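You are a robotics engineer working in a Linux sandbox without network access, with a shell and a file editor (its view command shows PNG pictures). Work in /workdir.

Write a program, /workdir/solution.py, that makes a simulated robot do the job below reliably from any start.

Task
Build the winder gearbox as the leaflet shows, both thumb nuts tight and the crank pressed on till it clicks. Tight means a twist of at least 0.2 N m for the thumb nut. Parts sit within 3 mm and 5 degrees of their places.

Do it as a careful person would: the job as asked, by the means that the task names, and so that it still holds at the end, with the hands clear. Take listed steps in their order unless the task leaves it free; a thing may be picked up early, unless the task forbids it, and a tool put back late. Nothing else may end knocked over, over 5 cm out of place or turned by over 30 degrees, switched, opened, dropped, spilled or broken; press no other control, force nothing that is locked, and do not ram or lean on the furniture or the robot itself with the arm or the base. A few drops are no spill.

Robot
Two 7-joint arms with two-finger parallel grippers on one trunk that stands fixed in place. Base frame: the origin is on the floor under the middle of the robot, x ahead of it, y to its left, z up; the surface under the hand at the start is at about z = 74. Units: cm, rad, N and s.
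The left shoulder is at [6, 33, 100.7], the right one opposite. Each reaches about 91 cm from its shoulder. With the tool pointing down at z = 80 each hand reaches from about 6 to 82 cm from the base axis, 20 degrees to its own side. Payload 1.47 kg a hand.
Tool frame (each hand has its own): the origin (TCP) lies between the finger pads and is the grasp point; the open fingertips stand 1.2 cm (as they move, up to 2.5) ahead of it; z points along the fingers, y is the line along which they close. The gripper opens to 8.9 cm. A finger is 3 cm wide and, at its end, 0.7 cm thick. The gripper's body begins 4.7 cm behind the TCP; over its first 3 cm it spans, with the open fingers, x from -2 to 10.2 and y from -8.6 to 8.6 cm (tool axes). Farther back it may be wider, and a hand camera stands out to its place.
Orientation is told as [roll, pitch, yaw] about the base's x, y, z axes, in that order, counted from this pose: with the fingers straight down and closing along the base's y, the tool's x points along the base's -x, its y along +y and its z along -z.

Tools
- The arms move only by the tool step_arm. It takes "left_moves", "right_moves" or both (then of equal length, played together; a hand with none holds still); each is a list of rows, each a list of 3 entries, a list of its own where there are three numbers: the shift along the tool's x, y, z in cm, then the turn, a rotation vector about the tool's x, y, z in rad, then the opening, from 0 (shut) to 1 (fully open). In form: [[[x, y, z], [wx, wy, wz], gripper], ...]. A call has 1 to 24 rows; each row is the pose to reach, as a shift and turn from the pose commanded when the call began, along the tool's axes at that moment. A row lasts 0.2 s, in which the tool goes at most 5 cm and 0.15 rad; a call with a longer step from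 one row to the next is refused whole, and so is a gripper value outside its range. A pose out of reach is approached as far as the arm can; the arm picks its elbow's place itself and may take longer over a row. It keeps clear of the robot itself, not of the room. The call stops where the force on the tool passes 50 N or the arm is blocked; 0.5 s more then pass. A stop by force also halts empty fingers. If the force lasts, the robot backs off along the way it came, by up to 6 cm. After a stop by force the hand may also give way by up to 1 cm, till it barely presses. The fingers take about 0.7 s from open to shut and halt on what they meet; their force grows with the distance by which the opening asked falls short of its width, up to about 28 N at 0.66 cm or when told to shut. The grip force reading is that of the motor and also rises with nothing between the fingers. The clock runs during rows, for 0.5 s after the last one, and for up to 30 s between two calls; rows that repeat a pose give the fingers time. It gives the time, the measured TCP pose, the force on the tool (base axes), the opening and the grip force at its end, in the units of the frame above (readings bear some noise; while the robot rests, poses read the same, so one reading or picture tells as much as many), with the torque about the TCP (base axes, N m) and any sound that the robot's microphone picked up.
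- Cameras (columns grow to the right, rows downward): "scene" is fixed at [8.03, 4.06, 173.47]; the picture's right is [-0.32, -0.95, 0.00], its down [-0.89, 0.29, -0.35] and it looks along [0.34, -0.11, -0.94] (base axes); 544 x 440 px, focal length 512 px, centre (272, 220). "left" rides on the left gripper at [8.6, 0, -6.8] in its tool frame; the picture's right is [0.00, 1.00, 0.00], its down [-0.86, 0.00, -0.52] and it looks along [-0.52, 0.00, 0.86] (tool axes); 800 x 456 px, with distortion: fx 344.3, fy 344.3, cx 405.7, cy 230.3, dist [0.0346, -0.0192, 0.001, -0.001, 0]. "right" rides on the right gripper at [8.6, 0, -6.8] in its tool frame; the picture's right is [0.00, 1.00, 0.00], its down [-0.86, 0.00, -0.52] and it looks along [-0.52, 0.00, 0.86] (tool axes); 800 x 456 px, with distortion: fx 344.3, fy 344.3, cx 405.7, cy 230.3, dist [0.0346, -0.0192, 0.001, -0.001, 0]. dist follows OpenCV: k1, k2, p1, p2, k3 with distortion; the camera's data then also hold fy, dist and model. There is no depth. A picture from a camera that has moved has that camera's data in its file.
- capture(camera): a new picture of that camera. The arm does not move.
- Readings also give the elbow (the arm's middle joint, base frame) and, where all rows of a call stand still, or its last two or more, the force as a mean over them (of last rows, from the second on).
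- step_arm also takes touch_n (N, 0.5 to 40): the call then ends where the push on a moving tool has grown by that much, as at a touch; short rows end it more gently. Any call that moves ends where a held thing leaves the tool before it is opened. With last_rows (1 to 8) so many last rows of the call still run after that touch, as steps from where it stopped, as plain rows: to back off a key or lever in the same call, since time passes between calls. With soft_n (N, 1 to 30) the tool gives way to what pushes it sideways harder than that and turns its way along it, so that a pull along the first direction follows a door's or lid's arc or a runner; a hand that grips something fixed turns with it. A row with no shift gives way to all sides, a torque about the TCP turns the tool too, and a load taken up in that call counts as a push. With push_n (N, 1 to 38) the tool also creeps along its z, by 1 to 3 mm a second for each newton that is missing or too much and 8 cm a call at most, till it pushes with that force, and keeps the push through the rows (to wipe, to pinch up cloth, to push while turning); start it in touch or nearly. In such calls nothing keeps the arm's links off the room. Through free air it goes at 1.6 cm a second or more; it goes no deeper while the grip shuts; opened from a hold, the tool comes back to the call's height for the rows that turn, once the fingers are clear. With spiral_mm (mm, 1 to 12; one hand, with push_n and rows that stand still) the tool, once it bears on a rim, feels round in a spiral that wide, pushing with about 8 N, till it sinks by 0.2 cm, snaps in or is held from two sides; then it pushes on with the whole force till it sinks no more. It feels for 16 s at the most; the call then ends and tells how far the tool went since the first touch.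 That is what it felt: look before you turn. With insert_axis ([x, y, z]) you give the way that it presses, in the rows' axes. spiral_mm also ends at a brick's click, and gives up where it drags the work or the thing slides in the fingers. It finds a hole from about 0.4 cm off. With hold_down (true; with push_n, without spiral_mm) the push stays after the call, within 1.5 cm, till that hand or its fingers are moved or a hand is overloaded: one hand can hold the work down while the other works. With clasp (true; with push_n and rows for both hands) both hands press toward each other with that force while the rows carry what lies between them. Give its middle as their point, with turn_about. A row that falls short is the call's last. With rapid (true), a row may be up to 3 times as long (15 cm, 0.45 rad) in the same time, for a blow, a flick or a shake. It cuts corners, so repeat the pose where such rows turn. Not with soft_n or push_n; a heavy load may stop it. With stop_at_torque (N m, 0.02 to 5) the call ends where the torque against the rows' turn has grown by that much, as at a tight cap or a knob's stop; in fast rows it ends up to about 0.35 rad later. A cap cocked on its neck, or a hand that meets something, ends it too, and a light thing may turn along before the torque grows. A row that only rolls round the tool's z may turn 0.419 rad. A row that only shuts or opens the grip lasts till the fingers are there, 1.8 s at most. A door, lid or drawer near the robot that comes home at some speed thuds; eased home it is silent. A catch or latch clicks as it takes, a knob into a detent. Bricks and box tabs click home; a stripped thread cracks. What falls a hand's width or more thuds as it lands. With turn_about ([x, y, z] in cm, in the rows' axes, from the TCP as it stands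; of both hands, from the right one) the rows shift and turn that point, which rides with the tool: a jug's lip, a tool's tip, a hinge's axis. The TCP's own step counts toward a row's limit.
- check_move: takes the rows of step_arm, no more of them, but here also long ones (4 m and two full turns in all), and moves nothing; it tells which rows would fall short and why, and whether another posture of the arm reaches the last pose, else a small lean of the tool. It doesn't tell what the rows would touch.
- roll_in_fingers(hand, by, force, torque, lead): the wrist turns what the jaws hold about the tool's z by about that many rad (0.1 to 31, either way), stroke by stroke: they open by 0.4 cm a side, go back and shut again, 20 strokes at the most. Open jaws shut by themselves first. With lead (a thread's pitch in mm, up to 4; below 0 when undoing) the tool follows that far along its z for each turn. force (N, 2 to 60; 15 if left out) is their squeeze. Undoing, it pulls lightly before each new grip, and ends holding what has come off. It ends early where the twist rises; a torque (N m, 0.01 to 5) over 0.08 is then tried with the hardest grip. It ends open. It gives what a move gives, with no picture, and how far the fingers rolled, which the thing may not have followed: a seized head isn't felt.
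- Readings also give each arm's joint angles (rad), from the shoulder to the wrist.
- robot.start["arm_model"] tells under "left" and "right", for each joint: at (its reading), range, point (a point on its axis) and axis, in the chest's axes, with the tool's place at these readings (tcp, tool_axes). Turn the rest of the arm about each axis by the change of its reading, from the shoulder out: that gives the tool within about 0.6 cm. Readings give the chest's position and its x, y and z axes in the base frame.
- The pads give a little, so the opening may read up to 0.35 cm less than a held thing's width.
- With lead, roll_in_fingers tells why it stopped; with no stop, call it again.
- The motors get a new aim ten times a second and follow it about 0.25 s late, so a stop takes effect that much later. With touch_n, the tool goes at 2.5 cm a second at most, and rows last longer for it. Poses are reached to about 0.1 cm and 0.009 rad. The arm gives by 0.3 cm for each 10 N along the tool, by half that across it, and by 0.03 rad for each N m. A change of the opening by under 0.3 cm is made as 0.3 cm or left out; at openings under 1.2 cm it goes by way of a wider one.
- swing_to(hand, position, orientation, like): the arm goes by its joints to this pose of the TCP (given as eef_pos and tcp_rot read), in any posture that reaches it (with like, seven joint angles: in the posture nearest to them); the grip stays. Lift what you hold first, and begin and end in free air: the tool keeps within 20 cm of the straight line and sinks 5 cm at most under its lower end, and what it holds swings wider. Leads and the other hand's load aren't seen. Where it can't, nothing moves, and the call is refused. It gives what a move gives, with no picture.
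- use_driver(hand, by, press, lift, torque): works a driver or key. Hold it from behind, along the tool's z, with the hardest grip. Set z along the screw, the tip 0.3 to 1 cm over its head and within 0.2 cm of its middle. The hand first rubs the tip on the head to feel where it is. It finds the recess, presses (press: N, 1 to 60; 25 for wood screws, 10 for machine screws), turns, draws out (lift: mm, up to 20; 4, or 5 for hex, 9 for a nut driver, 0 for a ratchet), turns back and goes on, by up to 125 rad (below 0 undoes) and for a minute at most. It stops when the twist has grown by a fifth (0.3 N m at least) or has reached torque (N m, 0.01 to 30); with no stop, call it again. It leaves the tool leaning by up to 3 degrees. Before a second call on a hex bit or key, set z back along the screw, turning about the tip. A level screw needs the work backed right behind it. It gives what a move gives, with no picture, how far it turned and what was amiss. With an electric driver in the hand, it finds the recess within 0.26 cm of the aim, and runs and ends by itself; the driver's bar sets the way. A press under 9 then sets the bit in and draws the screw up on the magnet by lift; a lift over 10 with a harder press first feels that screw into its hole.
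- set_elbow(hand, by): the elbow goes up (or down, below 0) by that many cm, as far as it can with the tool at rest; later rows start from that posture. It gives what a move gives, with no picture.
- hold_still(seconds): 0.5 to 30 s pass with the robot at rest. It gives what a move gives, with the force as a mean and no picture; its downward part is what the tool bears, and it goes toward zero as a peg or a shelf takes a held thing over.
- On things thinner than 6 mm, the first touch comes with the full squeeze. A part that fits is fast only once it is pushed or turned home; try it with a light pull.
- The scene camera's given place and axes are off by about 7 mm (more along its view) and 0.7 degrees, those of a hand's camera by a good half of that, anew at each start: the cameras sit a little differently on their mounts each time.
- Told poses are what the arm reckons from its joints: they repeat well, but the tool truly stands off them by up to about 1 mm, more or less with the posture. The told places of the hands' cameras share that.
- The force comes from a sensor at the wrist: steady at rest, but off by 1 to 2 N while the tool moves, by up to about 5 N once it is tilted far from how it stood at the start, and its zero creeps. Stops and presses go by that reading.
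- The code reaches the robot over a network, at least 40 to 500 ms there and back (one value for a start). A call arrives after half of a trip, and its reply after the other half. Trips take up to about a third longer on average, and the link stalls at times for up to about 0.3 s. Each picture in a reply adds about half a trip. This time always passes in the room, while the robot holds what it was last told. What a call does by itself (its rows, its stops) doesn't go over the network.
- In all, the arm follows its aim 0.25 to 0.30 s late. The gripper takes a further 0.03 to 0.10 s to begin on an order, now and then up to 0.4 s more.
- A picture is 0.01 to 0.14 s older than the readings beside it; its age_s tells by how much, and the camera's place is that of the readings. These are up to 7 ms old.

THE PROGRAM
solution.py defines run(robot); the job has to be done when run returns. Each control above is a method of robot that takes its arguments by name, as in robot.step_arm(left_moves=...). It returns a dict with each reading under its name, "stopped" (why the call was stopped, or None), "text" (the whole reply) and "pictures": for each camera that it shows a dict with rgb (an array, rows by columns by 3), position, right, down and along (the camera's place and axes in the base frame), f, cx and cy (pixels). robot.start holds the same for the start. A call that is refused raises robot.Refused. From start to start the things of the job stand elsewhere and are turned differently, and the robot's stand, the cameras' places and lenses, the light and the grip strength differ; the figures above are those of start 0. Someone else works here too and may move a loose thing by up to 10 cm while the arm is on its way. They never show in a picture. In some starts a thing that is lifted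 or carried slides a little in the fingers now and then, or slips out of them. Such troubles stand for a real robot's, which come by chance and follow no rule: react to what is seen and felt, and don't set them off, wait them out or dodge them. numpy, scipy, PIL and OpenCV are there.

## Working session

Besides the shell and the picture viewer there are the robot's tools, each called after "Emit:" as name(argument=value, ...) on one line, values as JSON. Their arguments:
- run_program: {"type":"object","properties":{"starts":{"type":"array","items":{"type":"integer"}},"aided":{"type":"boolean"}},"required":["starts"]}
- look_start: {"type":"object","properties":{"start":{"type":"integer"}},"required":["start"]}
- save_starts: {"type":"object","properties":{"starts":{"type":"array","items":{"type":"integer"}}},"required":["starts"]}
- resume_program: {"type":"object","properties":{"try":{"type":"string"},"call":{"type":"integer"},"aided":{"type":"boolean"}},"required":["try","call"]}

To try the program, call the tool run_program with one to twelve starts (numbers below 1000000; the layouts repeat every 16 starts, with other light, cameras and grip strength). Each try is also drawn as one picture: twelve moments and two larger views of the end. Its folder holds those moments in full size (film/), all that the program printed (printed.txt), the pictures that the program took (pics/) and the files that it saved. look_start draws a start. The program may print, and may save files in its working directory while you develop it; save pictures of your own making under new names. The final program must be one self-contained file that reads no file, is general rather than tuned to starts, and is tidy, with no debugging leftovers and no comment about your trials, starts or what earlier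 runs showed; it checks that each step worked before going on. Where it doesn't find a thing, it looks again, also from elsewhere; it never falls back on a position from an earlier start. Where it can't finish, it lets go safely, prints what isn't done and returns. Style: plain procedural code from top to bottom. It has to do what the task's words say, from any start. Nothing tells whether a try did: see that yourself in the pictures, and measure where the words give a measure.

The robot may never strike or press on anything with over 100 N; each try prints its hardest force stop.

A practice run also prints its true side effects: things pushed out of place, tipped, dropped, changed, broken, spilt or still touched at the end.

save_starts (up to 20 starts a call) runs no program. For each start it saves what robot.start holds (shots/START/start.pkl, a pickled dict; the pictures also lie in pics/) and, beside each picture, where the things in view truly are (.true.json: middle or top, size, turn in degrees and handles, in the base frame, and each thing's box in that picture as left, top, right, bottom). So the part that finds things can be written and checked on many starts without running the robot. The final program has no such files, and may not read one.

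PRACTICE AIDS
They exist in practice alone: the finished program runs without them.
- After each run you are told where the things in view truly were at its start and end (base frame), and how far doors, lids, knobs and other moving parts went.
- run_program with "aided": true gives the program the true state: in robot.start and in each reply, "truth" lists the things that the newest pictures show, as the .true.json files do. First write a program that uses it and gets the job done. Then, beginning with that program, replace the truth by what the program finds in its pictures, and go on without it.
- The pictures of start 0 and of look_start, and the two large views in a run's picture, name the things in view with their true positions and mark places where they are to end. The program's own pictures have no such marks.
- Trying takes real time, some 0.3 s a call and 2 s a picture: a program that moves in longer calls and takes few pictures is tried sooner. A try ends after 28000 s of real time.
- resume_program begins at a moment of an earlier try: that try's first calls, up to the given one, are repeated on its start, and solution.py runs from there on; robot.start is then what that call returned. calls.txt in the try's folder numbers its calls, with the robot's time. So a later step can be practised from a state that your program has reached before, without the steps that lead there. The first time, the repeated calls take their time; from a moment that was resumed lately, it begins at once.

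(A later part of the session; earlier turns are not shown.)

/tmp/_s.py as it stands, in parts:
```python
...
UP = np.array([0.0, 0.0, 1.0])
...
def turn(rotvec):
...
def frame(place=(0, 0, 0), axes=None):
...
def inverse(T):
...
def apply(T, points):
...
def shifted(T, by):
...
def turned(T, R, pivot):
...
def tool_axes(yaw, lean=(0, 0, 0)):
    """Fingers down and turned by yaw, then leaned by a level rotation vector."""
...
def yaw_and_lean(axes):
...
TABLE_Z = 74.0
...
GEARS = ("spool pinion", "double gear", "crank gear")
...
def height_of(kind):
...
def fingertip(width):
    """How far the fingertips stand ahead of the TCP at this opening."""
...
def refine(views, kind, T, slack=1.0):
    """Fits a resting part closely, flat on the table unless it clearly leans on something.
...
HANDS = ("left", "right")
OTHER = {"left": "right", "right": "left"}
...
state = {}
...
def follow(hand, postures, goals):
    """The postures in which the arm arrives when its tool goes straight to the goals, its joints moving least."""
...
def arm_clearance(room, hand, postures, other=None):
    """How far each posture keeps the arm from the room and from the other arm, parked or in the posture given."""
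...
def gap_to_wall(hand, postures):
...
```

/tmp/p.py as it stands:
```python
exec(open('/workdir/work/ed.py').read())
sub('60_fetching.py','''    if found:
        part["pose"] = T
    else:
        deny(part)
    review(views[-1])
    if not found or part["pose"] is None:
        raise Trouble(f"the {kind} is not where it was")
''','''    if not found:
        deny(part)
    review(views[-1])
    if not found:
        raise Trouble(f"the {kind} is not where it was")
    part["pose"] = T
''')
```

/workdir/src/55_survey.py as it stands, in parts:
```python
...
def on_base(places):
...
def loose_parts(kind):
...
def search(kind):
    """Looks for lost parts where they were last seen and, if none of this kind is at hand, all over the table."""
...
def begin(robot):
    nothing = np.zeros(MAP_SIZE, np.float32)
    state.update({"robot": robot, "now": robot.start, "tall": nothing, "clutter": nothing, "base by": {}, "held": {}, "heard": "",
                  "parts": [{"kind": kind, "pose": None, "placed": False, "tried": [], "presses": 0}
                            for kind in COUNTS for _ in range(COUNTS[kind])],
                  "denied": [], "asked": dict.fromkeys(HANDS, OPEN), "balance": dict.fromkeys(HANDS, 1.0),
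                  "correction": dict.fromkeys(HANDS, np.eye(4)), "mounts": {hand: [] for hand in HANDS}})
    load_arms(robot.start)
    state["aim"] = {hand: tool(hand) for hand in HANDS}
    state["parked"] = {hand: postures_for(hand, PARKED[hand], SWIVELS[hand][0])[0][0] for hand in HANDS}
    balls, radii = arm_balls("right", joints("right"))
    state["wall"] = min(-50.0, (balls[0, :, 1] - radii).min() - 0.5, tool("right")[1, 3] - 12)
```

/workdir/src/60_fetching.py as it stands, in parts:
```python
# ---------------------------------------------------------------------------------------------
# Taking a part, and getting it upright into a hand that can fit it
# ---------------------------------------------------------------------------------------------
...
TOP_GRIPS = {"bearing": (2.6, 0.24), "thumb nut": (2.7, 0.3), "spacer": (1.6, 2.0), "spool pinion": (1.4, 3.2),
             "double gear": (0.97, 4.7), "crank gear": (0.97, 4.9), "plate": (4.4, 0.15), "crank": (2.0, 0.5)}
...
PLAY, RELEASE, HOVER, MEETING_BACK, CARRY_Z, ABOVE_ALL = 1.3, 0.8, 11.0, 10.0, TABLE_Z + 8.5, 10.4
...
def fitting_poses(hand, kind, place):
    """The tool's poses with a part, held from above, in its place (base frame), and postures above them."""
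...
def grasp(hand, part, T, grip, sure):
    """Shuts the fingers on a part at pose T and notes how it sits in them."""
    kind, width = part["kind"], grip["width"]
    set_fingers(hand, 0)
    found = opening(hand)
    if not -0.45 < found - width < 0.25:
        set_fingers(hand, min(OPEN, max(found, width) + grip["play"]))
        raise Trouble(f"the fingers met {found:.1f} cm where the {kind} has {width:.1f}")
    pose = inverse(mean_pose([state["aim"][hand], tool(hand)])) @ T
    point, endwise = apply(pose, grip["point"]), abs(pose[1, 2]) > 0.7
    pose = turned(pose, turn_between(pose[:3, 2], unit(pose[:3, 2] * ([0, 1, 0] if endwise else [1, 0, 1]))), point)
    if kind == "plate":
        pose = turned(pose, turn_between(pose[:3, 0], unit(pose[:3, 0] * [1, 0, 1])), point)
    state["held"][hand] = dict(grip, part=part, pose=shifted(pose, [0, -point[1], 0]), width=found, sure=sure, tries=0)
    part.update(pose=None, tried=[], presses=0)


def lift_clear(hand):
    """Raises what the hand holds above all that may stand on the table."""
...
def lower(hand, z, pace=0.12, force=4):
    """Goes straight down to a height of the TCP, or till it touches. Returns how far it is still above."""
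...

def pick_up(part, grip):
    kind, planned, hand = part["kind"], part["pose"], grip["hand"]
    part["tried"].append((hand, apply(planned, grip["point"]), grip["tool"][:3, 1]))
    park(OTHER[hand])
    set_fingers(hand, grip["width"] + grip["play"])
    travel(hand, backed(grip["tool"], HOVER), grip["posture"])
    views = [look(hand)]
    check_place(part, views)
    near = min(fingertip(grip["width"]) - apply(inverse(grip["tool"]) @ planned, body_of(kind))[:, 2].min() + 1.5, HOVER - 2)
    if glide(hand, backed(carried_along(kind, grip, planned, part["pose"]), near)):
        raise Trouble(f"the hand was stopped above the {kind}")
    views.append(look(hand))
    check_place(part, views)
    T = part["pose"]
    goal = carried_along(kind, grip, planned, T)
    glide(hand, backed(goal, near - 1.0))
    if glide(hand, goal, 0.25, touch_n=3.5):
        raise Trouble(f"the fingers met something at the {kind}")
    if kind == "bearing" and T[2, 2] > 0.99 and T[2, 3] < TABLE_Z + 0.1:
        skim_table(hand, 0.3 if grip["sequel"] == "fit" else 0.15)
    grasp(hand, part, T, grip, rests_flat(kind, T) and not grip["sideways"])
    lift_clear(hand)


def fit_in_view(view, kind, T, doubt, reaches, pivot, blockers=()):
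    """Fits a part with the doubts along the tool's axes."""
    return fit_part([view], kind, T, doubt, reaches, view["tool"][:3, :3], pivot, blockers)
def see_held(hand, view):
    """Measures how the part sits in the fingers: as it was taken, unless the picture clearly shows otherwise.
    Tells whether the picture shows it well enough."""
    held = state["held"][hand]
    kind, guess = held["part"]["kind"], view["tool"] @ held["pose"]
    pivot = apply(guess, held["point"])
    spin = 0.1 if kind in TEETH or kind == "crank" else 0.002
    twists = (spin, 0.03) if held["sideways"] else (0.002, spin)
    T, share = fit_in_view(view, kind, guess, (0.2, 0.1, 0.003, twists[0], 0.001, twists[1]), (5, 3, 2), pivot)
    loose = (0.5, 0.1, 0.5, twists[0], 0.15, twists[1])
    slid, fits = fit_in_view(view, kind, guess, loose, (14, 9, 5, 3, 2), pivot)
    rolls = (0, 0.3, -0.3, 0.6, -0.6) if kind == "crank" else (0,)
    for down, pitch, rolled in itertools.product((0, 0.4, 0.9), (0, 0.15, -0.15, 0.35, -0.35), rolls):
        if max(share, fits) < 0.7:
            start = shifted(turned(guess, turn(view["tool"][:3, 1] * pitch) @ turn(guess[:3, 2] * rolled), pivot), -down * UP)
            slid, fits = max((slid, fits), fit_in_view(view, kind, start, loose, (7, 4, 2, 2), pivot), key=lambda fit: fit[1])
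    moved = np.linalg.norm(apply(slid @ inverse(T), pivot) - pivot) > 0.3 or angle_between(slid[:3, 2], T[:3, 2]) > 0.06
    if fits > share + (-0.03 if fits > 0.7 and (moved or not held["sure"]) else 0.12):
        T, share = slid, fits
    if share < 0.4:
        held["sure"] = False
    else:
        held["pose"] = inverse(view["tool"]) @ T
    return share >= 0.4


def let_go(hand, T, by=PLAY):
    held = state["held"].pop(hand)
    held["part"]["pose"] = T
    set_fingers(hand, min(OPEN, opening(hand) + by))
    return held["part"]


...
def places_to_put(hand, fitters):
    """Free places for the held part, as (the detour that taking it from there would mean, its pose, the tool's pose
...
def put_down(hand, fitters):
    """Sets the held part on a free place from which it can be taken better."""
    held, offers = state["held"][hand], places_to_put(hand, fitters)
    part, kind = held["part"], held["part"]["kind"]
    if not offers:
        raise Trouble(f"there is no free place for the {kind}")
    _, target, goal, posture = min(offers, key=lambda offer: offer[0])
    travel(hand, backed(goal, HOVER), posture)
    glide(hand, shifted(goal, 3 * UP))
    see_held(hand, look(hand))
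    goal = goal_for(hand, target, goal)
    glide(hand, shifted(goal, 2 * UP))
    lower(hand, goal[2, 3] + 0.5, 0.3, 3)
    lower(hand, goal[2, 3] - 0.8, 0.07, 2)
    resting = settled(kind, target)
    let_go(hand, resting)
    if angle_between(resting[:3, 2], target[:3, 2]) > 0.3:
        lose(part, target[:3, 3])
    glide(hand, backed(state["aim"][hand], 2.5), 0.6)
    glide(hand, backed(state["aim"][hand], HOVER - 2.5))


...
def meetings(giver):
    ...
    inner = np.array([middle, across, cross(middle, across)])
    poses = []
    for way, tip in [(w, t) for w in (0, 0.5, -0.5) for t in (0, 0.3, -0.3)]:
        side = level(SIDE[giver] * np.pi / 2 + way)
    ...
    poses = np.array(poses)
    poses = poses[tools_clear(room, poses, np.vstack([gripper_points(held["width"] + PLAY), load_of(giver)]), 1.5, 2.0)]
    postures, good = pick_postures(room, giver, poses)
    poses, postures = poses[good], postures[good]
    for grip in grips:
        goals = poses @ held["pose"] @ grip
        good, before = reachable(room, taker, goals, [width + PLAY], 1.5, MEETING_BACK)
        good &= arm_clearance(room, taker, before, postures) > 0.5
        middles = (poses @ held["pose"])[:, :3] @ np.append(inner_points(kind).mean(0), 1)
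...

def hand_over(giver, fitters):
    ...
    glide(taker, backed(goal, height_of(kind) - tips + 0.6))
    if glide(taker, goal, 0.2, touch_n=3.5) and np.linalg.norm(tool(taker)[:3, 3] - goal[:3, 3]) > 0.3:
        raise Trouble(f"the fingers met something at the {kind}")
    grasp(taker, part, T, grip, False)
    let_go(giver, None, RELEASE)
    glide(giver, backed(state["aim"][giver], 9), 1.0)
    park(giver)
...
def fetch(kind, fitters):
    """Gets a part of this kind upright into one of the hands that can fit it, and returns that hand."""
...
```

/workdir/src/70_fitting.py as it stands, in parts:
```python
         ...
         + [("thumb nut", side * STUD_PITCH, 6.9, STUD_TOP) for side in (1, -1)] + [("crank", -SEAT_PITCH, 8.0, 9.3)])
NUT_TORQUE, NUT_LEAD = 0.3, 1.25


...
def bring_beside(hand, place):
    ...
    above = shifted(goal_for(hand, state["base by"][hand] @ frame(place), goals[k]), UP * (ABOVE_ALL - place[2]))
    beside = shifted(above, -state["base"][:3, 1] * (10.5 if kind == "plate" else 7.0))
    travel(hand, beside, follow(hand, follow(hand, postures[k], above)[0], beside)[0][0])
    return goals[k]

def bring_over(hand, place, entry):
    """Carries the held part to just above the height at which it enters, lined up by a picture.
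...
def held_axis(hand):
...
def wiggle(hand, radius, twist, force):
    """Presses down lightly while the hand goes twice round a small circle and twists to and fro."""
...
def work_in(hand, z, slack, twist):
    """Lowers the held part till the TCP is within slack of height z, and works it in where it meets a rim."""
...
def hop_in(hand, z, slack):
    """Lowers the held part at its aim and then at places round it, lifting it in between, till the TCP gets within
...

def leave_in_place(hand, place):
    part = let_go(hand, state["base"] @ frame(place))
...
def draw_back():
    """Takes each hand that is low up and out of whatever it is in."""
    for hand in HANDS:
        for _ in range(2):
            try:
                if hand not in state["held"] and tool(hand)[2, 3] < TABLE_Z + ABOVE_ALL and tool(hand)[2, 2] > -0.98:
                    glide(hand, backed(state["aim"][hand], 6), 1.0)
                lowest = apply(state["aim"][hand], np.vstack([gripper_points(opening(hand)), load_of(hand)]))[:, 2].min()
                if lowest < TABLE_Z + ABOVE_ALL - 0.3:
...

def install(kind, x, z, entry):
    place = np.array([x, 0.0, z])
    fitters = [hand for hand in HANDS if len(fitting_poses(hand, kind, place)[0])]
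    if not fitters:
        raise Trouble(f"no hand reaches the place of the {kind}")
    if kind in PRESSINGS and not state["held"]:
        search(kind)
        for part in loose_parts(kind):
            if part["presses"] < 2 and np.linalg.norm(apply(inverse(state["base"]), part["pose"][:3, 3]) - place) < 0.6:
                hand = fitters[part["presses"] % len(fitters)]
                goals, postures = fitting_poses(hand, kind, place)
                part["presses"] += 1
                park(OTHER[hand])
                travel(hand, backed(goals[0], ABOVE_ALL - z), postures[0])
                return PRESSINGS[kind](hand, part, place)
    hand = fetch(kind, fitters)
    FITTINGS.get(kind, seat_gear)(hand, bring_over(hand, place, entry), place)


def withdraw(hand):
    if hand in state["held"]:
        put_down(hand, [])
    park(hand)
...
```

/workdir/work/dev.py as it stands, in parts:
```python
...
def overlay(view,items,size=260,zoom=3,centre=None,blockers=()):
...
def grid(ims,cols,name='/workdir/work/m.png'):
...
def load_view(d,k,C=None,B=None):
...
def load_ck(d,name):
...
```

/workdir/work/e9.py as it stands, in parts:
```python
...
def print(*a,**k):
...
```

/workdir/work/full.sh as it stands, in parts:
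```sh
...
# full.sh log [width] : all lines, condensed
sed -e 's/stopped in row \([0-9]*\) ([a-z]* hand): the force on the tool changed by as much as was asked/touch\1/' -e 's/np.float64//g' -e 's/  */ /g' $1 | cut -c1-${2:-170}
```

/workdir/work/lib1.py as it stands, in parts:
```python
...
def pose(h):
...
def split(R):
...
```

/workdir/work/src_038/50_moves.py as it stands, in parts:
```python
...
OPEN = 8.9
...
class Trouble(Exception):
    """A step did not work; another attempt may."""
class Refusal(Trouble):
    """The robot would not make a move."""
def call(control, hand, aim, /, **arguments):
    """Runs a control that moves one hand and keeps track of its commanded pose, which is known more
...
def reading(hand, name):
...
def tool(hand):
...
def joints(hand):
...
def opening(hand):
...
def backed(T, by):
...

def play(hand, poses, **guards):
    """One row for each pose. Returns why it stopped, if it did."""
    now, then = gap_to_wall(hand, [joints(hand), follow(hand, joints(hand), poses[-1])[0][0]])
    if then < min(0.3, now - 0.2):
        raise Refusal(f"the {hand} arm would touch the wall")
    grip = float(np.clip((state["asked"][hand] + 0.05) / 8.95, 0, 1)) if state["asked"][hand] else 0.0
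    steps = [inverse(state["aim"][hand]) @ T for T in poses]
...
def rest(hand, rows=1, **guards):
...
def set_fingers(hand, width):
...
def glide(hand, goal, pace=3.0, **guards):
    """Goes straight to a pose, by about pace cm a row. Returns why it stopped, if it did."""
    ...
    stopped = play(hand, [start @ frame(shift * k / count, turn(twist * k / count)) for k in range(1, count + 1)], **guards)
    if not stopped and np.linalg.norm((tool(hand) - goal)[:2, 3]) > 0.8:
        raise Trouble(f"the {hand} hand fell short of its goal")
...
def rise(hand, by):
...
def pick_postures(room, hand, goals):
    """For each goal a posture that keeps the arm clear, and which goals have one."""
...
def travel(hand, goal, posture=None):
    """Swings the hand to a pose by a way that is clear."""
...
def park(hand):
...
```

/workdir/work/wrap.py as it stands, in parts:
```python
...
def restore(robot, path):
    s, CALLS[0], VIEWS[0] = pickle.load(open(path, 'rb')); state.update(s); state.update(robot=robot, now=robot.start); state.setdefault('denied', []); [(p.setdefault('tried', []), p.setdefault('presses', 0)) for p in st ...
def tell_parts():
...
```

```bash
cd /workdir && f(){ grep -vE "^     fit|  view" | sed -e "s/ q \[.*//; s/the force on the tool changed by as much as was asked//" | cut -c1-190; }; grep -B12 -A8 "fingers met 0.0" runs/042_start417/log.txt | f; echo; grep -B11 "fingers met something" runs/042_start426/log.txt | f; echo; grep -B12 -A6 "fell short" runs/042_start327/log.txt | grep -vE "^     fit|  view" | cut -c1-230; echo; grep -hE "^>> (Tr|Wh)" runs/03[2-7]*/log.txt runs/04*/log.txt | sed -e 's/[0-9.-]\+ cm/N cm/' | sort | uniq -c | sort -rn
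```

```text
  #87 166s swin r [70.85, -26.08, 87.7] [-0.004, 0.002, -1.573] F [0.5, -0.3, 0.0] Mz 0.0 w 3.96   
   at [ 70.777 -26.119  74.   ] [0. 0. 1.] 0.0
  #89 168s step r [70.8, -26.1, 78.79] [-0.002, 0.0, -1.574] F [0.4, 0.0, -0.7] Mz 0.01 w 3.96   
   at [ 70.498 -26.231  74.   ] [0. 0. 1.] 0.0
  #91 169s step r [70.51, -26.19, 77.86] [0.0, 0.0, -1.574] F [0.7, 0.1, -0.1] Mz 0.0 w 3.96   
  #92 171s step r [70.47, -26.19, 76.75] [-0.002, 0.0, -1.574] F [0.4, -0.2, -0.3] Mz 0.01 w 3.96 {'touch_n': 3.5}  
  #93 173s step r [70.5, -26.18, 76.46] [-0.002, 0.0, -1.574] F [0.2, -0.5, 0.4] Mz 0.0 w 3.96 {'touch_n': 2.5} stopped in row 9 (right hand):  
  #94 174s step r [70.47, -26.19, 76.68] [-0.002, -0.002, -1.574] F [0.3, -0.4, -0.3] Mz 0.0 w 3.96   
  #95 175s step r [70.47, -26.19, 76.69] [-0.002, -0.002, -1.574] F [0.4, -0.3, -0.3] Mz 0.0 w 0.0   
  #96 176s step r [70.47, -26.19, 76.69] [-0.002, -0.002, -1.574] F [0.4, -0.3, -0.4] Mz 0.0 w 3.87   
>> Trouble: the fingers met 0.0 cm where the bearing has 2.6.
  #97 178s step r [70.5, -26.23, 86.75] [-0.002, -0.002, -1.574] F [0.4, 0.0, -0.4] Mz 0.0 w 3.87   
PICK bearing [ 70.498 -26.231  74.   ] [0. 0. 1.] 0.0 right fit (0, 0, 0.24) 3.1 -2.09 [-0.  0.  0.]
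  #98 180s step r [70.51, -26.19, 86.78] [-0.002, 0.0, -1.574] F [0.4, 0.0, -0.2] Mz 0.0 w 3.87   
  #99 181s swin r [70.48, -26.28, 87.81] [-0.002, 0.0, -2.099] F [0.2, 0.0, 0.0] Mz 0.0 w 3.87   
>> Trouble: the bearing is not where it was.
SEARCH ['bearing']
  #101 183s swin r [70.51, -26.28, 93.03] [0.003, 0.002, -1.572] F [0.6, 0.2, 0.0] Mz 0.0 w 3.87   

PICK crank [56.6   23.679 75.322] [-0.952  0.305 -0.019] -1.879 left hand over (4.2, 0, 3.9) 5.5 2.83 [0. 0. 0.]
  #414 878s swin r [33.01, -33.06, 103.96] [-0.004, 0.0, 1.571] F [0.9, -0.5, 0.0] Mz 0.01 w 1.24   
  #415 878s step l [32.93, 39.96, 103.98] [-0.004, 0.002, -1.571] F [0.3, 0.6, -0.6] Mz -0.01 w 2.6   
  #416 881s swin l [51.6, 20.81, 87.96] [0.003, -0.002, 2.835] F [0.0, 0.0, -0.7] Mz -0.01 w 2.6   
   at [56.563 23.699 75.255] [-0.95   0.312 -0.016] -1.887
  #418 882s step l [51.57, 20.95, 80.28] [0.004, 0.0, 2.827] F [0.1, 0.1, -0.4] Mz -0.02 w 2.6   
   at [56.583 23.701 75.312] [-0.949  0.316 -0.01 ] -1.891
  #420 883s step l [51.6, 20.93, 79.3] [0.0, -0.005, 2.819] F [0.1, 0.5, -0.5] Mz -0.02 w 2.6   
  #421 885s step l [51.6, 20.96, 77.9] [-0.002, -0.005, 2.819] F [0.2, 0.4, -0.4] Mz -0.03 w 2.88 {'touch_n': 3.5} stopped in row 8 (left hand):  
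>> Trouble: the fingers met something at the crank.

  #354 621s swin r [65.53, -15.45, 93.27] [-0.211, 0.621, 3.073] F [0.7, 0.3, 0.4] Mz 0.04 w 0.0    q [ 0.686  0.258 -0.37   2.135  0.41   0.124 -0.031]
  #356 624s swin r [72.46, -13.48, 94.4] [-0.337, -0.098, 1.586] F [0.8, 0.2, 0.3] Mz 0.05 w 0.0    q [ 0.447  0.546 -0.206  1.491  0.154  0.768  1.768]
   candidates bearing [61, 62, 63] [(0.68, 79.6, -11.5, 75.0, 0.97), (0.67, 79.7, -11.3, 74.8, 1.0), (0.39, 62.9, 29.4, 74.8, 1.0)]
PICK bearing [ 79.761 -11.379  74.224] [-0.245 -0.09   0.965] -0.01 right put down (0, 0, 0.24) 25.1 1.29 [-0.055 -0.208  0.   ]
  #358 628s step r [72.45, -13.47, 94.42] [-0.339, -0.098, 1.588] F [0.7, 0.1, 0.3] Mz 0.04 w 3.19    q [ 0.447  0.546 -0.206  1.491  0.154  0.766  1.766]
  #359 630s swin r [76.98, -10.51, 87.71] [-0.21, -0.004, 1.293] F [0.8, 0.2, 0.5] Mz 0.03 w 3.19    q [ 0.396  1.011 -0.129  0.826 -0.009  1.134  2.189]
   at [ 79.663 -11.325  74.   ] [0. 0. 1.] 0.001
  #361 632s step r [77.51, -10.61, 85.92] [-0.173, 0.026, 1.295] F [0.6, 0.1, 0.1] Mz 0.02 w 3.19    q [ 0.372  1.208 -0.126  0.503 -0.003  1.307  2.18 ]
>> Trouble: the right hand fell short of its goal.
  #362 632s step r [77.34, -10.6, 87.26] [-0.171, 0.026, 1.295] F [0.7, 0.2, 0.2] Mz 0.02 w 3.19    q [ 0.367  1.236 -0.122  0.41  -0.005  1.372  2.178]
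PICK bearing [ 79.663 -11.325  74.   ] [0. 0. 1.] 0.001 right put down (0, 0, 0.24) 17.5 2.88 [-0.077 -0.29   0.   ]
  #363 636s step r [77.33, -10.61, 87.25] [-0.171, 0.026, 1.295] F [0.7, 0.2, 0.2] Mz 0.02 w 3.88    q [ 0.367  1.236 -0.122  0.41  -0.005  1.372  2.178]
  #364 638s swin r [76.53, -10.41, 87.51] [0.005, 0.3, 2.883] F [0.7, 0.1, 0.4] Mz 0.02 w 3.88    q [ 0.405  0.892 -0.087  1.066 -0.133  0.946  0.684]
   at [ 79.662 -11.309  74.   ] [0. 0. 1.] 0.001

     22 >> Trouble: the thumb nut has slipped out of the fingers.
     18 >> Trouble: the fingers met something at the crank.
     17 >> Trouble: the crank does not sit in the fingers as it should.
     14 >> Trouble: the bearing is not where it was.
     12 >> Trouble: no hand reaches the place of the thumb nut.
      9 >> Trouble: the bearing has slipped out of the fingers.
      8 >> Trouble: the crank is N cm off its height.
      8 >> Trouble: no double gear is to be had.
      7 >> Trouble: no crank is to be had.
      6 >> Trouble: the crank is not where it was.
      6 >> Trouble: the crank has slipped out of the fingers.
      6 >> Trouble: no bearing is to be had.
      5 >> Trouble: the right hand has no clear way.
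      5 >> Trouble: the base had to be looked for.
      5 >> Trouble: swing_to was refused: it found no way there; nothing moved.
      4 >> Trouble: the thumb nut is N cm off its height.
      4 >> Trouble: the spacer has slipped out of the fingers.
      4 >> Trouble: the fingers met N cm where the bearing has 2.6.
      4 >> Trouble: the double gear is not where it was.
      3 >> Trouble: the thumb nut is not where it was.
      2 >> Trouble: the right camera does not find the crank in the other hand.
      2 >> Trouble: the right arm would touch the wall.
      2 >> Trouble: the double gear has slipped out of the fingers.
      2 >> Trouble: the crank gear is not where it was.
      1 >> Trouble: the thumb nut does not take the thread this way up.
      1 >> Trouble: the spool pinion has slipped out of the fingers.
      1 >> Trouble: the spacer is not where it was.
      1 >> Trouble: the right hand was stopped on its way.
      1 >> Trouble: the right hand fell short of its goal.
      1 >> Trouble: the plate is not where it was.
      1 >> Trouble: the plate has slipped out of the fingers.
      1 >> Trouble: the fingers met N cm where the thumb nut has 2.7.
      1 >> Trouble: the crank gear has slipped out of the fingers.
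      1 >> Trouble: the crank gear does not go in.
      1 >> Trouble: the crank does not go in.
```

```bash
cd /workdir && python - <<'E'
import glob,re,numpy as np
out=[]
for f in sorted(glob.glob('runs/0[2-4]*/log.txt')):
    if int(f[5:8])<26: continue
    L=open(f).read().split('\n')
    for i,l in enumerate(L):
        if l.startswith('FIT thumb'):
            for j in range(i+1,min(i+40,len(L))):
                if L[j].startswith(('FIT','PICK','>>')): break
                if L[j].startswith('   goal'):
                    g=float(L[j].split()[-1].strip(']')) if L[j].split()[-1]!=']' else float(L[j].split()[-2])
                    zs=[]
                    for k in range(j+1,j+4):
                        m=re.match(r'\s+#\d+ \d+s \w+ \w (\[.*?\])',L[k])
                        if m: zs.append(round(eval(m.group(1))[2]-g,2))
                        else: break
                    out.append((f[5:-8],zs)); break
a=np.array([z for _,z in out if len(z)==3]); print(len(a),np.percentile(a,[0,3,10,50,90,97,100],axis=0))
for n,z in out:
    if len(z)<3 or min(z)<0.3 or max(z)>0.66: print(n,z)
E
```

```text
105 [[-0.02   -0.14   -0.15  ]
 [ 0.4324  0.0592  0.0368]
 [ 0.46    0.46    0.4   ]
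 [ 0.5     0.49    0.44  ]
 [ 0.63    0.526   0.47  ]
 [ 0.6888  0.55    0.4888]
 [ 0.84    0.7     0.65  ]]
026_start14 [-0.01]
026_start14 [-0.02]
026_start14 [0.0]
026_start14 [-0.01]
026_start14 [0.04]
026_start14 [0.01]
026_start14 [0.03]
026_start14 [0.03]
026_start14 [0.03]
026_start14 [-0.0]
026_start14 [0.04]
027_start14 [-0.02, 0.0, -0.02]
028_start14 [0.03]
028_start14 [-0.01]
032_start35 [0.74, 0.56, 0.46]
032_start38 [0.71, 0.51, 0.48]
037_start50 [0.84, 0.7, 0.65]
037_start56 [0.69, 0.51, 0.45]
042_start327 [0.63, 0.01, -0.01]
042_start327 [0.52, -0.05, -0.1]
042_start327 [0.42, -0.14, -0.15]
042_start327 [0.02]
042_start422 [0.68, 0.68, 0.63]
```

```bash
cd /workdir && grep -B14 -A16 "fingers met 0.0" runs/042_start417/log.txt | grep -E "view|candid|PICK" | cut -c1-200; cat work/dev.py | head -60; cat work/p.py
```

```text
PICK bearing [ 70.796 -26.081  74.   ] [0. 0. 1.] 0.0 right fit (0, 0, 0.24) 2.9 -1.57 [-0.  0.  0.]
  view 23 right
  view 24 right
PICK bearing [ 70.498 -26.231  74.   ] [0. 0. 1.] 0.0 right fit (0, 0, 0.24) 3.1 -2.09 [-0.  0.  0.]
  view 25 right
  view 26 right
  view 27 right
  view 28 right
   candidates bearing [26, 27, 28] [(0.93, 65.1, -28.5, 74.8, 1.0), (0.88, 65.1, -28.5, 74.8, 1.0), (0.56, 58.6, -15.7, 76.4, 1.0)]
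PICK bearing [ 65.103 -28.525  74.   ] [0. 0. 1.] 0.0 right fit (0, 0, 0.24) 2.7 1.57 [-0.  0.  0.]
import glob,pickle,json,time
for _f in sorted(glob.glob('/workdir/src/*.py')): exec(compile(open(_f).read(),_f,'exec'),globals())
np.set_printoptions(precision=3,suppress=True,linewidth=200)
def corr(c): return frame(c[:3],turn(c[3:]))
def pkl_view(f,hand,c):
    d=pickle.load(open(f,'rb')); l=d['last']
    tool=frame(l[hand+'_eef_pos'],Rotation.from_euler('xyz',l[hand+'_tcp_rot']).as_matrix()@FINGERS_DOWN)
    return make_view(d['pic'],corr(c),1,tool,l[hand+'_grip_width'])
def overlay(view,items,size=260,zoom=3,centre=None,blockers=()):
    hid=hidden_mask(view,blockers); ms=[match_outline(view,k,T,hid,2)+[T] for k,T in items]
    if centre is None: 
        k,T=items[0]; centre=project(view,apply(T,np.vstack(PIECES[k]).mean(0) if k in PIECES else np.zeros(3)))
    o=np.array(centre)-size/2
    M=np.array([[zoom,0,-o[0]*zoom],[0,zoom,-o[1]*zoom]])
    im=cv2.warpAffine((view['rgb'][:,:,::-1]**0.8*255).astype(np.uint8),M,(int(size*zoom),int(size*zoom)),flags=cv2.INTER_CUBIC)
    for pts,n,e,f,T in ms:
        px=project(view,apply(T,pts)); ok=f&(np.abs(((px-e)*n).sum(1))<1)
        for p,k in zip(px,ok): cv2.circle(im,tuple(((p-o)*zoom*8).astype(int)),6,(0,255,0) if k else (255,0,255),-1,cv2.LINE_AA,3)
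    return im
def grid(ims,cols,name='/workdir/work/m.png'):
    ims=list(ims)
    while len(ims)%cols: ims.append(ims[0]*0)
    cv2.imwrite(name,np.vstack([np.hstack(ims[k:k+cols]) for k in range(0,len(ims),cols)]))
def survey_views(d):
    return {h:[make_view(p,np.eye(4),1,T,w) for hh,p,T,w in pickle.load(open(d+'/survey.pkl','rb')) if hh==h] for h in HANDS}
NAMES={'ball bearing':'bearing','spacer tube':'spacer','bearing plate':'plate'}
def truth(n):
    out=[]
    for f in glob.glob(f'/workdir/shots/{n%16}/pics/*.true.json'):
        d=json.load(open(f))
        for t in (d if isinstance(d,list) else d['things']):
            k=NAMES.get(t['name'],t['name'])
            if 'centre' in t and not any(k==o[0] and np.linalg.norm(o[1]-t['centre'])<0.3 for o in out): out.append((k,np.array(t['centre']),t.get('tilt'),t.get('yaw')))
    return out
def box_centre(k,T):
    P=np.vstack(BULK[k]); return apply(T,(P.min(0)+P.max(0))/2)
def load_view(d,k,C=None,B=None):
    hand,p,c,b,T,w=pickle.load(open(f'{d}/v{k:03d}.pkl','rb')); p['rgb']=cv2.imdecode(p['rgb'],1)
    v=make_view(p,c if C is None else C[hand],b if B is None else B[hand],T,w); v['hand']=hand; v['id']=k; return v
def load_ck(d,name):
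    s,calls,nv=pickle.load(open(f'{d}/ck_{name}.pkl','rb')); state.update(s); return nv
def all_views(d):
    n=load_ck(d,'survey'); return [load_view(d,k,state['correction'],state['balance']) for k in range(1,n+1)]
import sys,cv2,numpy as np,glob
d='/workdir/runs/'+sys.argv[1]+'/pics/'; ims=[]
for k in sys.argv[2:]:
    f=[x for x in glob.glob(d+'%03d_*.png'%int(k))][0]; im=cv2.resize(cv2.imread(f),(640,365),interpolation=cv2.INTER_AREA); cv2.putText(im,f.split('/')[-1],(2,14),0,0.5,(0,255,255)); ims.append(im)
while len(ims)%2: ims.append(ims[0]*0)
cv2.imwrite('/workdir/work/m.png',np.vstack([np.hstack(ims[k:k+2]) for k in range(0,len(ims),2)]))
```

```bash
cd /workdir && cat > work/t23.py <<'E'
exec(open('/workdir/work/dev.py').read())
d='/workdir/runs/042_start417'; load_ck(d,'2')
vs=[load_view(d,k) for k in (23,24)]
T0=frame((70.796,-26.081,74)); T1,s1=refine(vs[:1],'bearing',T0,0.4); T2,s2=refine(vs,'bearing',T1,0.4); T3,s3=refine(vs[-1:],'bearing',T2,0.05)
print(T1[:3,3],s1,T2[:3,3],s2,T3[:3,3],s3)
grid([overlay(vs[0],[('bearing',T1)],300,1.6),overlay(vs[1],[('bearing',T2)],300,1.6)],2)
E
python work/t23.py
```

```text
[ 70.777 -26.119  74.   ] 1.0 [ 70.498 -26.23   74.   ] 0.6651162790697674 [ 70.497 -26.235  74.   ] 0.984251968503937
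```

View /workdir/work/m.png

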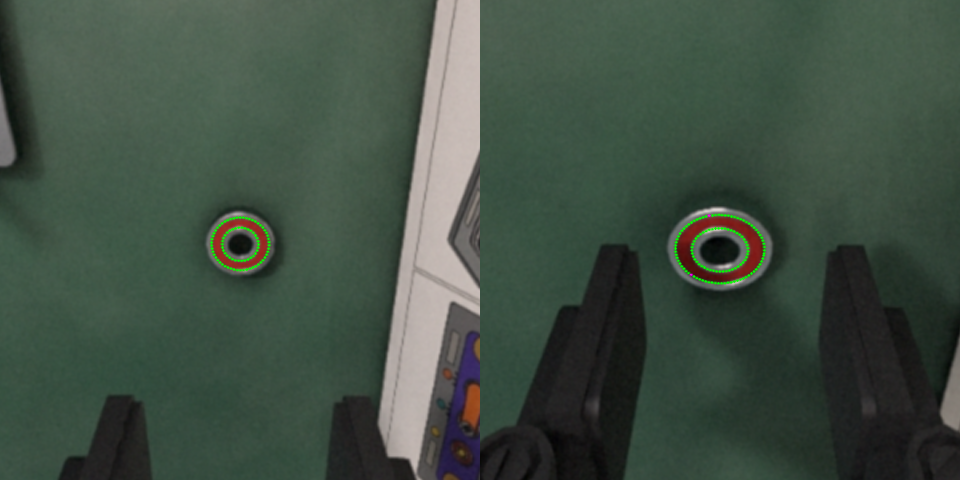

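```bash
cd /workdir && python - <<'E'
def sub(path, old, new):
    s=open(path).read(); assert s.count(old)==1,(path,old,s.count(old)); open(path,'w').write(s.replace(old,new))
f='src/50_moves.py'
sub(f,'''def play(hand, poses, **guards):
    """One row for each pose. Returns why it stopped, if it did."""
    now, then = gap_to_wall(hand, [joints(hand), follow(hand, joints(hand), poses[-1])[0][0]])
    if then < min(0.3, now - 0.2):
        raise Refusal(f"the {hand} arm would touch the wall")
''','''def raise_elbow(hand, by):
    call("set_elbow", hand, state["aim"][hand], hand=hand, by=float(by))


def nears_wall(hand, goal):
    now, then = gap_to_wall(hand, [joints(hand), follow(hand, joints(hand), goal)[0][0]])
    return then < min(0.3, now - 0.2)


def play(hand, poses, **guards):
    """One row for each pose. Returns why it stopped, if it did."""
    if nears_wall(hand, poses[-1]):
        raise_elbow(hand, 6)
        if nears_wall(hand, poses[-1]):
            raise Refusal(f"the {hand} arm would touch the wall")
''')
sub(f,'np.linalg.norm((tool(hand) - goal)[:2, 3]) > 0.8','np.linalg.norm((tool(hand) - goal)[:3, 3]) > 0.8')

f='src/60_fetching.py'
sub(f,'''def pick_up(part, grip):''','''def close_in(hand, goal, kind):
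    """Goes the last bit of the way to a grip, and eases off a touch at its very end."""
    if glide(hand, goal, 0.22, touch_n=3.5):
        if np.linalg.norm((tool(hand) - goal)[:3, 3]) > 0.35:
            raise Trouble(f"the fingers met something at the {kind}")
        glide(hand, backed(state["aim"][hand], 0.12))


def let_go(hand, T, by=PLAY):
    held = state["held"].pop(hand)
    held["part"]["pose"] = T
    set_fingers(hand, min(OPEN, opening(hand) + by))
    return held["part"]


def pick_up(part, grip):''')
sub(f,'''    return share >= 0.4


def let_go(hand, T, by=PLAY):
    held = state["held"].pop(hand)
    held["part"]["pose"] = T
    set_fingers(hand, min(OPEN, opening(hand) + by))
    return held["part"]
''','''    return share >= 0.4
''')
sub(f,'''    if glide(hand, goal, 0.25, touch_n=3.5):
        raise Trouble(f"the fingers met something at the {kind}")
    if kind == "bearing"''','''    close_in(hand, goal, kind)
    if kind == "bearing"''')
sub(f,'''    if glide(taker, goal, 0.2, touch_n=3.5) and np.linalg.norm(tool(taker)[:3, 3] - goal[:3, 3]) > 0.3:
        raise Trouble(f"the fingers met something at the {kind}")
''','''    close_in(taker, goal, kind)
''')
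sub(f,''' and not grip["sideways"])
    lift_clear(hand)
''',''' and not grip["sideways"])
    if kind in ("thumb nut", "crank") and on_base(T[:3, 3]) and glide(hand, shifted(state["aim"][hand], UP), 0.08, touch_n=6):
        let_go(hand, T)
        raise Trouble(f"the {kind} sits fast")
    lift_clear(hand)
''')
sub(f,'''    postures, good = pick_postures(room, giver, poses)
    poses, postures = poses[good], postures[good]
''','''    postures, good = pick_postures(room, giver, poses)
    if good.any():
        retreats, reached = follow(giver, postures[good], poses[good] @ frame((0, 0, -MEETING_BACK)))
        good[good] = reached & (arm_clearance(room, giver, retreats) > 1.0)
    poses, postures = poses[good], postures[good]
''')
sub(f,'''    glide(giver, backed(state["aim"][giver], 9), 1.0)''','''    glide(giver, backed(state["aim"][giver], MEETING_BACK), 1.0)''')
sub(f,'''    held, offers = state["held"][hand], places_to_put(hand, fitters)
''','''    park(OTHER[hand])
    held, offers = state["held"][hand], places_to_put(hand, fitters)
''')

f='src/70_fitting.py'
sub(f,'''    beside = shifted(above, -state["base"][:3, 1] * (10.5 if kind == "plate" else 7.0))
''','''    beside = shifted(above, -state["base"][:3, 1] * (10.5 if kind == "plate" else 7.0))
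    park(OTHER[hand])
''')
s=open(f).read()
a=s.index('def leave_in_place('); b=s.index('# ---------------------------------------------------------------------------------------------\n# The job')
s=s[:a]+'''def start_nut(hand, z):
    """Sets the held nut on its stud and gives it the first turn. One that slides down to height z is the wrong way up."""
    if lower(hand, z, 0.06, 2.5) > 0.2:
        wiggle(hand, 0.1, 0, 3)
    if tool(hand)[2, 3] - z < 0.2:
        held, over = state["held"][hand], frame((0, 0, 1.2), turn([np.pi, 0, 0]))
        held.update(pose=held["pose"] @ over, lays=[over[:3, :3]], sequel="put down")
        raise Trouble("the thumb nut does not take the thread this way up")
    start, axis = state["aim"][hand], held_axis(hand)
    play(hand, [turned(start, turn(-UP * 0.108 * k), axis) for k in range(1, 25)], push_n=4)


def insert(hand, kind, place, entry):
    """Sets the held part into its place and lets go of it."""
    z = bring_over(hand, place, entry)[2, 3]
    state["heard"] = ""
    if kind == "bearing":
        hop_in(hand, z + 0.3, 0.35)
    elif kind == "thumb nut":
        start_nut(hand, z)
    else:
        deeper, slack, twist = WORKING_IN.get(kind, WORKING_IN["gear"])
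        work_in(hand, z - deeper, slack, twist)
    return let_go(hand, state["base"] @ frame(place + UP * max(tool(hand)[2, 3] - z, 0)))


def go_over(hand, x, z):
    """Stands the tool upright and takes it, at its height, over a point of the base. Returns that point's height."""
    point = apply(state["base by"][hand], (x, 0, z))
    glide(hand, frame(np.append(point[:2], state["aim"][hand][2, 3]), tool_axes(yaw_and_lean(state["aim"][hand][:3, :3])[0])))
    return point[2]


def feel_top(hand, x, top, width, force=0):
    """Sets the fingertips, so far apart, on a fitted part and presses it home if it stands high.
    Returns how much higher it is than it should be."""
    rise(hand, max(0.0, TABLE_Z + top + 1.2 + fingertip(width) - state["aim"][hand][2, 3]))
    set_fingers(hand, width)
    z = go_over(hand, x, top + fingertip(width))
    lower(hand, z + 0.7, 0.45)
    lower(hand, z - 0.7, force=3)
    for radius in (0.15, 0.3, 0.45):
        if force and tool(hand)[2, 3] - z > 0.12:
            wiggle(hand, radius, 0, force)
    return tool(hand)[2, 3] - z


def roll(hand):
    """Turns the nut between the fingers, stroke by stroke. Tells whether the twist reached the torque.
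    The elbow sinks where the wrist comes to its stop; then the open fingers turn back and it is raised again."""
    elbow = reading(hand, "elbow")[2]
    call("roll_in_fingers", hand, state["aim"][hand], hand=hand, by=31, force=15, torque=NUT_TORQUE, lead=NUT_LEAD)
    tight = "rose to the torque" in state["now"]["text"]
    state["aim"][hand], state["asked"][hand] = tool(hand), opening(hand)
    if reading(hand, "elbow")[2] < elbow - 6:
        glide(hand, state["aim"][hand] @ frame(axes=turn([0, 0, -2.2])))
        raise_elbow(hand, elbow - reading(hand, "elbow")[2])
        state["aim"][hand] = tool(hand)
    return tight


def tighten(hand, part, x):
    """Runs a nut down its stud. Tells whether it took the torque."""
    width, tips = TOP_GRIPS["thumb nut"]
    set_fingers(hand, width + PLAY)
    lower(hand, go_over(hand, x, part["pose"][2, 3] - TABLE_Z + 0.2 + tips + fingertip(width)), 0.3)
    return roll(hand) or roll(hand)


def clicked():
    return "snap" in state["heard"] or "click" in state["heard"]


def finish(hand, part, place):
    """Presses or turns home a part that has been set into its place, and feels whether it is at its height."""
    kind, x, z = part["kind"], place[0], place[2]
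    home = kind != "thumb nut" or tighten(hand, part, x)
    off = 0.0 if kind == "spacer" else feel_top(hand, x, z + TOPS[kind][0], *TOPS[kind][1:])
    if kind == "crank":
        for force in (30, 38):
            if not clicked() and abs(off) < 0.6:
                rest(hand, 14, push_n=force)
                rest(hand, 10, push_n=1.5)
        home, off = clicked(), 0.0 if clicked() else off
    low, high = (-0.5, 0.3) if kind in GEARS else (-0.3, 0.2)
    part["placed"] = bool(home and low < off < high)
    part["pose"] = state["base"] @ frame(place + UP * max(off, 0) * (not part["placed"]))
    if not part["placed"]:
        raise Trouble(f"the {kind} is not home, and {off:.1f} cm off its height")


'''+s[b:]
open(f,'w').write(s)
sub(f,'''NUT_TORQUE, NUT_LEAD = 0.3, 1.25
''','''# How far below its place a part is aimed, the slack in that, and the twist by which it is worked in.
WORKING_IN = {"gear": (0.3, 0.68, 0.15), "spacer": (0.3, 0.55, 0), "plate": (0.3, 0.5, 0.012), "crank": (0.1, 0.55, 0)}
# Where a fitted part is felt: its height there, the opening of the fingers, and the force that presses it home.
TOPS = {"bearing": (0.8, 1.45, 5), "plate": (0.9, 2.6, 5), "thumb nut": (1.2, 1.2, 0), "crank": (1.98, 0, 0),
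        **{gear: (height_of(gear), 0, 0) for gear in GEARS}}
NUT_TORQUE, NUT_LEAD = 0.3, 1.25
''')
s=open(f).read()
a=s.index('def install('); b=s.index('def withdraw(')
s=s[:a]+'''def install(kind, x, z, entry):
    """One of the leaflet's steps. A part that is in its place but not home is worked at again before it is taken out."""
    place = np.array([x, 0.0, z])
    fitters = [hand for hand in HANDS if len(fitting_poses(hand, kind, place)[0])]
    if not fitters:
        raise Trouble(f"no hand reaches the place of the {kind}")
    if kind in TOPS and not state["held"]:
        search(kind)
        for part in loose_parts(kind):
            T = inverse(state["base"]) @ part["pose"]
            if part["retries"] < 2 and np.linalg.norm(T[:3, 3] - place) < 0.7 and abs(T[2, 2]) > 0.95:
                hand = fitters[part["retries"] % len(fitters)]
                goals, postures = fitting_poses(hand, kind, place)
                part["retries"] += 1
                park(OTHER[hand])
                travel(hand, backed(goals[0], ABOVE_ALL - z), postures[0])
                return finish(hand, part, place)
    hand = fetch(kind, fitters)
    finish(hand, insert(hand, kind, place, entry), place)


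'''+s[b:]
open(f,'w').write(s)
sub(f,'''    """Takes each hand that is low up and out of whatever it is in."""
    for hand in HANDS:
        for _ in range(2):
            try:
                if hand not in state["held"] and tool(hand)[2, 3] < TABLE_Z + ABOVE_ALL and tool(hand)[2, 2] > -0.98:
                    glide(hand, backed(state["aim"][hand], 6), 1.0)
''','''    """Takes each hand up and out of whatever it is in, an empty one first."""
    for hand in sorted(HANDS, key=lambda h: h in state["held"]):
        for _ in range(2):
            try:
                close = tool(hand)[2, 3] < TABLE_Z + ABOVE_ALL or np.linalg.norm((tool("left") - tool("right"))[:3, 3]) < 12
                if hand not in state["held"] and close and tool(hand)[2, 2] > -0.98:
                    glide(hand, backed(state["aim"][hand], 7), 1.0)
''')
sub('src/55_survey.py','"presses": 0','"retries": 0'); sub('src/60_fetching.py','presses=0','retries=0')
E
sed -i "s/p.setdefault('presses', 0)/p.setdefault('retries', 0)/" work/wrap.py; sed -n '/^def held_axis/,$p' src/70_fitting.py | head -60
```

```text
def held_axis(hand):
    return apply(state["aim"][hand], state["held"][hand]["pose"][:3, 3] if hand in state["held"] else np.zeros(3))


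def wiggle(hand, radius, twist, force):
    """Presses down lightly while the hand goes twice round a small circle and twists to and fro."""
    start, axis = state["aim"][hand], held_axis(hand)
    sizes = np.minimum(np.minimum(np.arange(1, 25) / 4, np.arange(23, -1, -1) / 2), 1)
    play(hand, [shifted(turned(start, turn(UP * twist * size * np.sin(0.4 * k)), axis), radius * size * level(0.62 * k))
                for k, size in enumerate(sizes)], push_n=force)


def work_in(hand, z, slack, twist):
    """Lowers the held part till the TCP is within slack of height z, and works it in where it meets a rim."""
    for radius, force in ((0.14, 3), (0.24, 3), (0.34, 4), (0.15, 6), (None, 7)):
        if lower(hand, z, force=force) < slack:
            return
        if radius:
            wiggle(hand, radius, twist, force + 0.5)
            if tool(hand)[2, 3] - z < slack:
                return
    raise Trouble(f"the {state['held'][hand]['part']['kind']} does not go in")


def hop_in(hand, z, slack):
    """Lowers the held part at its aim and then at places round it, lifting it in between, till the TCP gets within
    slack of height z. A shaft that stands loose would follow a part that slides on it."""
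    aim = state["aim"][hand]
    rings = [radius * level(2 * np.pi * k / count) for radius, count in ((0.16, 6), (0.32, 10)) for k in range(count)]
    for by in [0 * UP] + rings:
        if by.any():
            rise(hand, 0.2)
            glide(hand, shifted(aim, by + UP * (state["aim"][hand] - aim)[2, 3]))
        if lower(hand, z, force=2.5) < slack:
            return
    raise Trouble(f"the {state['held'][hand]['part']['kind']} does not go in")


def start_nut(hand, z):
    """Sets the held nut on its stud and gives it the first turn. One that slides down to height z is the wrong way up."""
    if lower(hand, z, 0.06, 2.5) > 0.2:
        wiggle(hand, 0.1, 0, 3)
    if tool(hand)[2, 3] - z < 0.2:
        held, over = state["held"][hand], frame((0, 0, 1.2), turn([np.pi, 0, 0]))
        held.update(pose=held["pose"] @ over, lays=[over[:3, :3]], sequel="put down")
        raise Trouble("the thumb nut does not take the thread this way up")
    start, axis = state["aim"][hand], held_axis(hand)
    play(hand, [turned(start, turn(-UP * 0.108 * k), axis) for k in range(1, 25)], push_n=4)


def insert(hand, kind, place, entry):
    """Sets the held part into its place and lets go of it."""
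    z = bring_over(hand, place, entry)[2, 3]
    state["heard"] = ""
    if kind == "bearing":
        hop_in(hand, z + 0.3, 0.35)
    elif kind == "thumb nut":
        start_nut(hand, z)
    else:
        deeper, slack, twist = WORKING_IN.get(kind, WORKING_IN["gear"])
```

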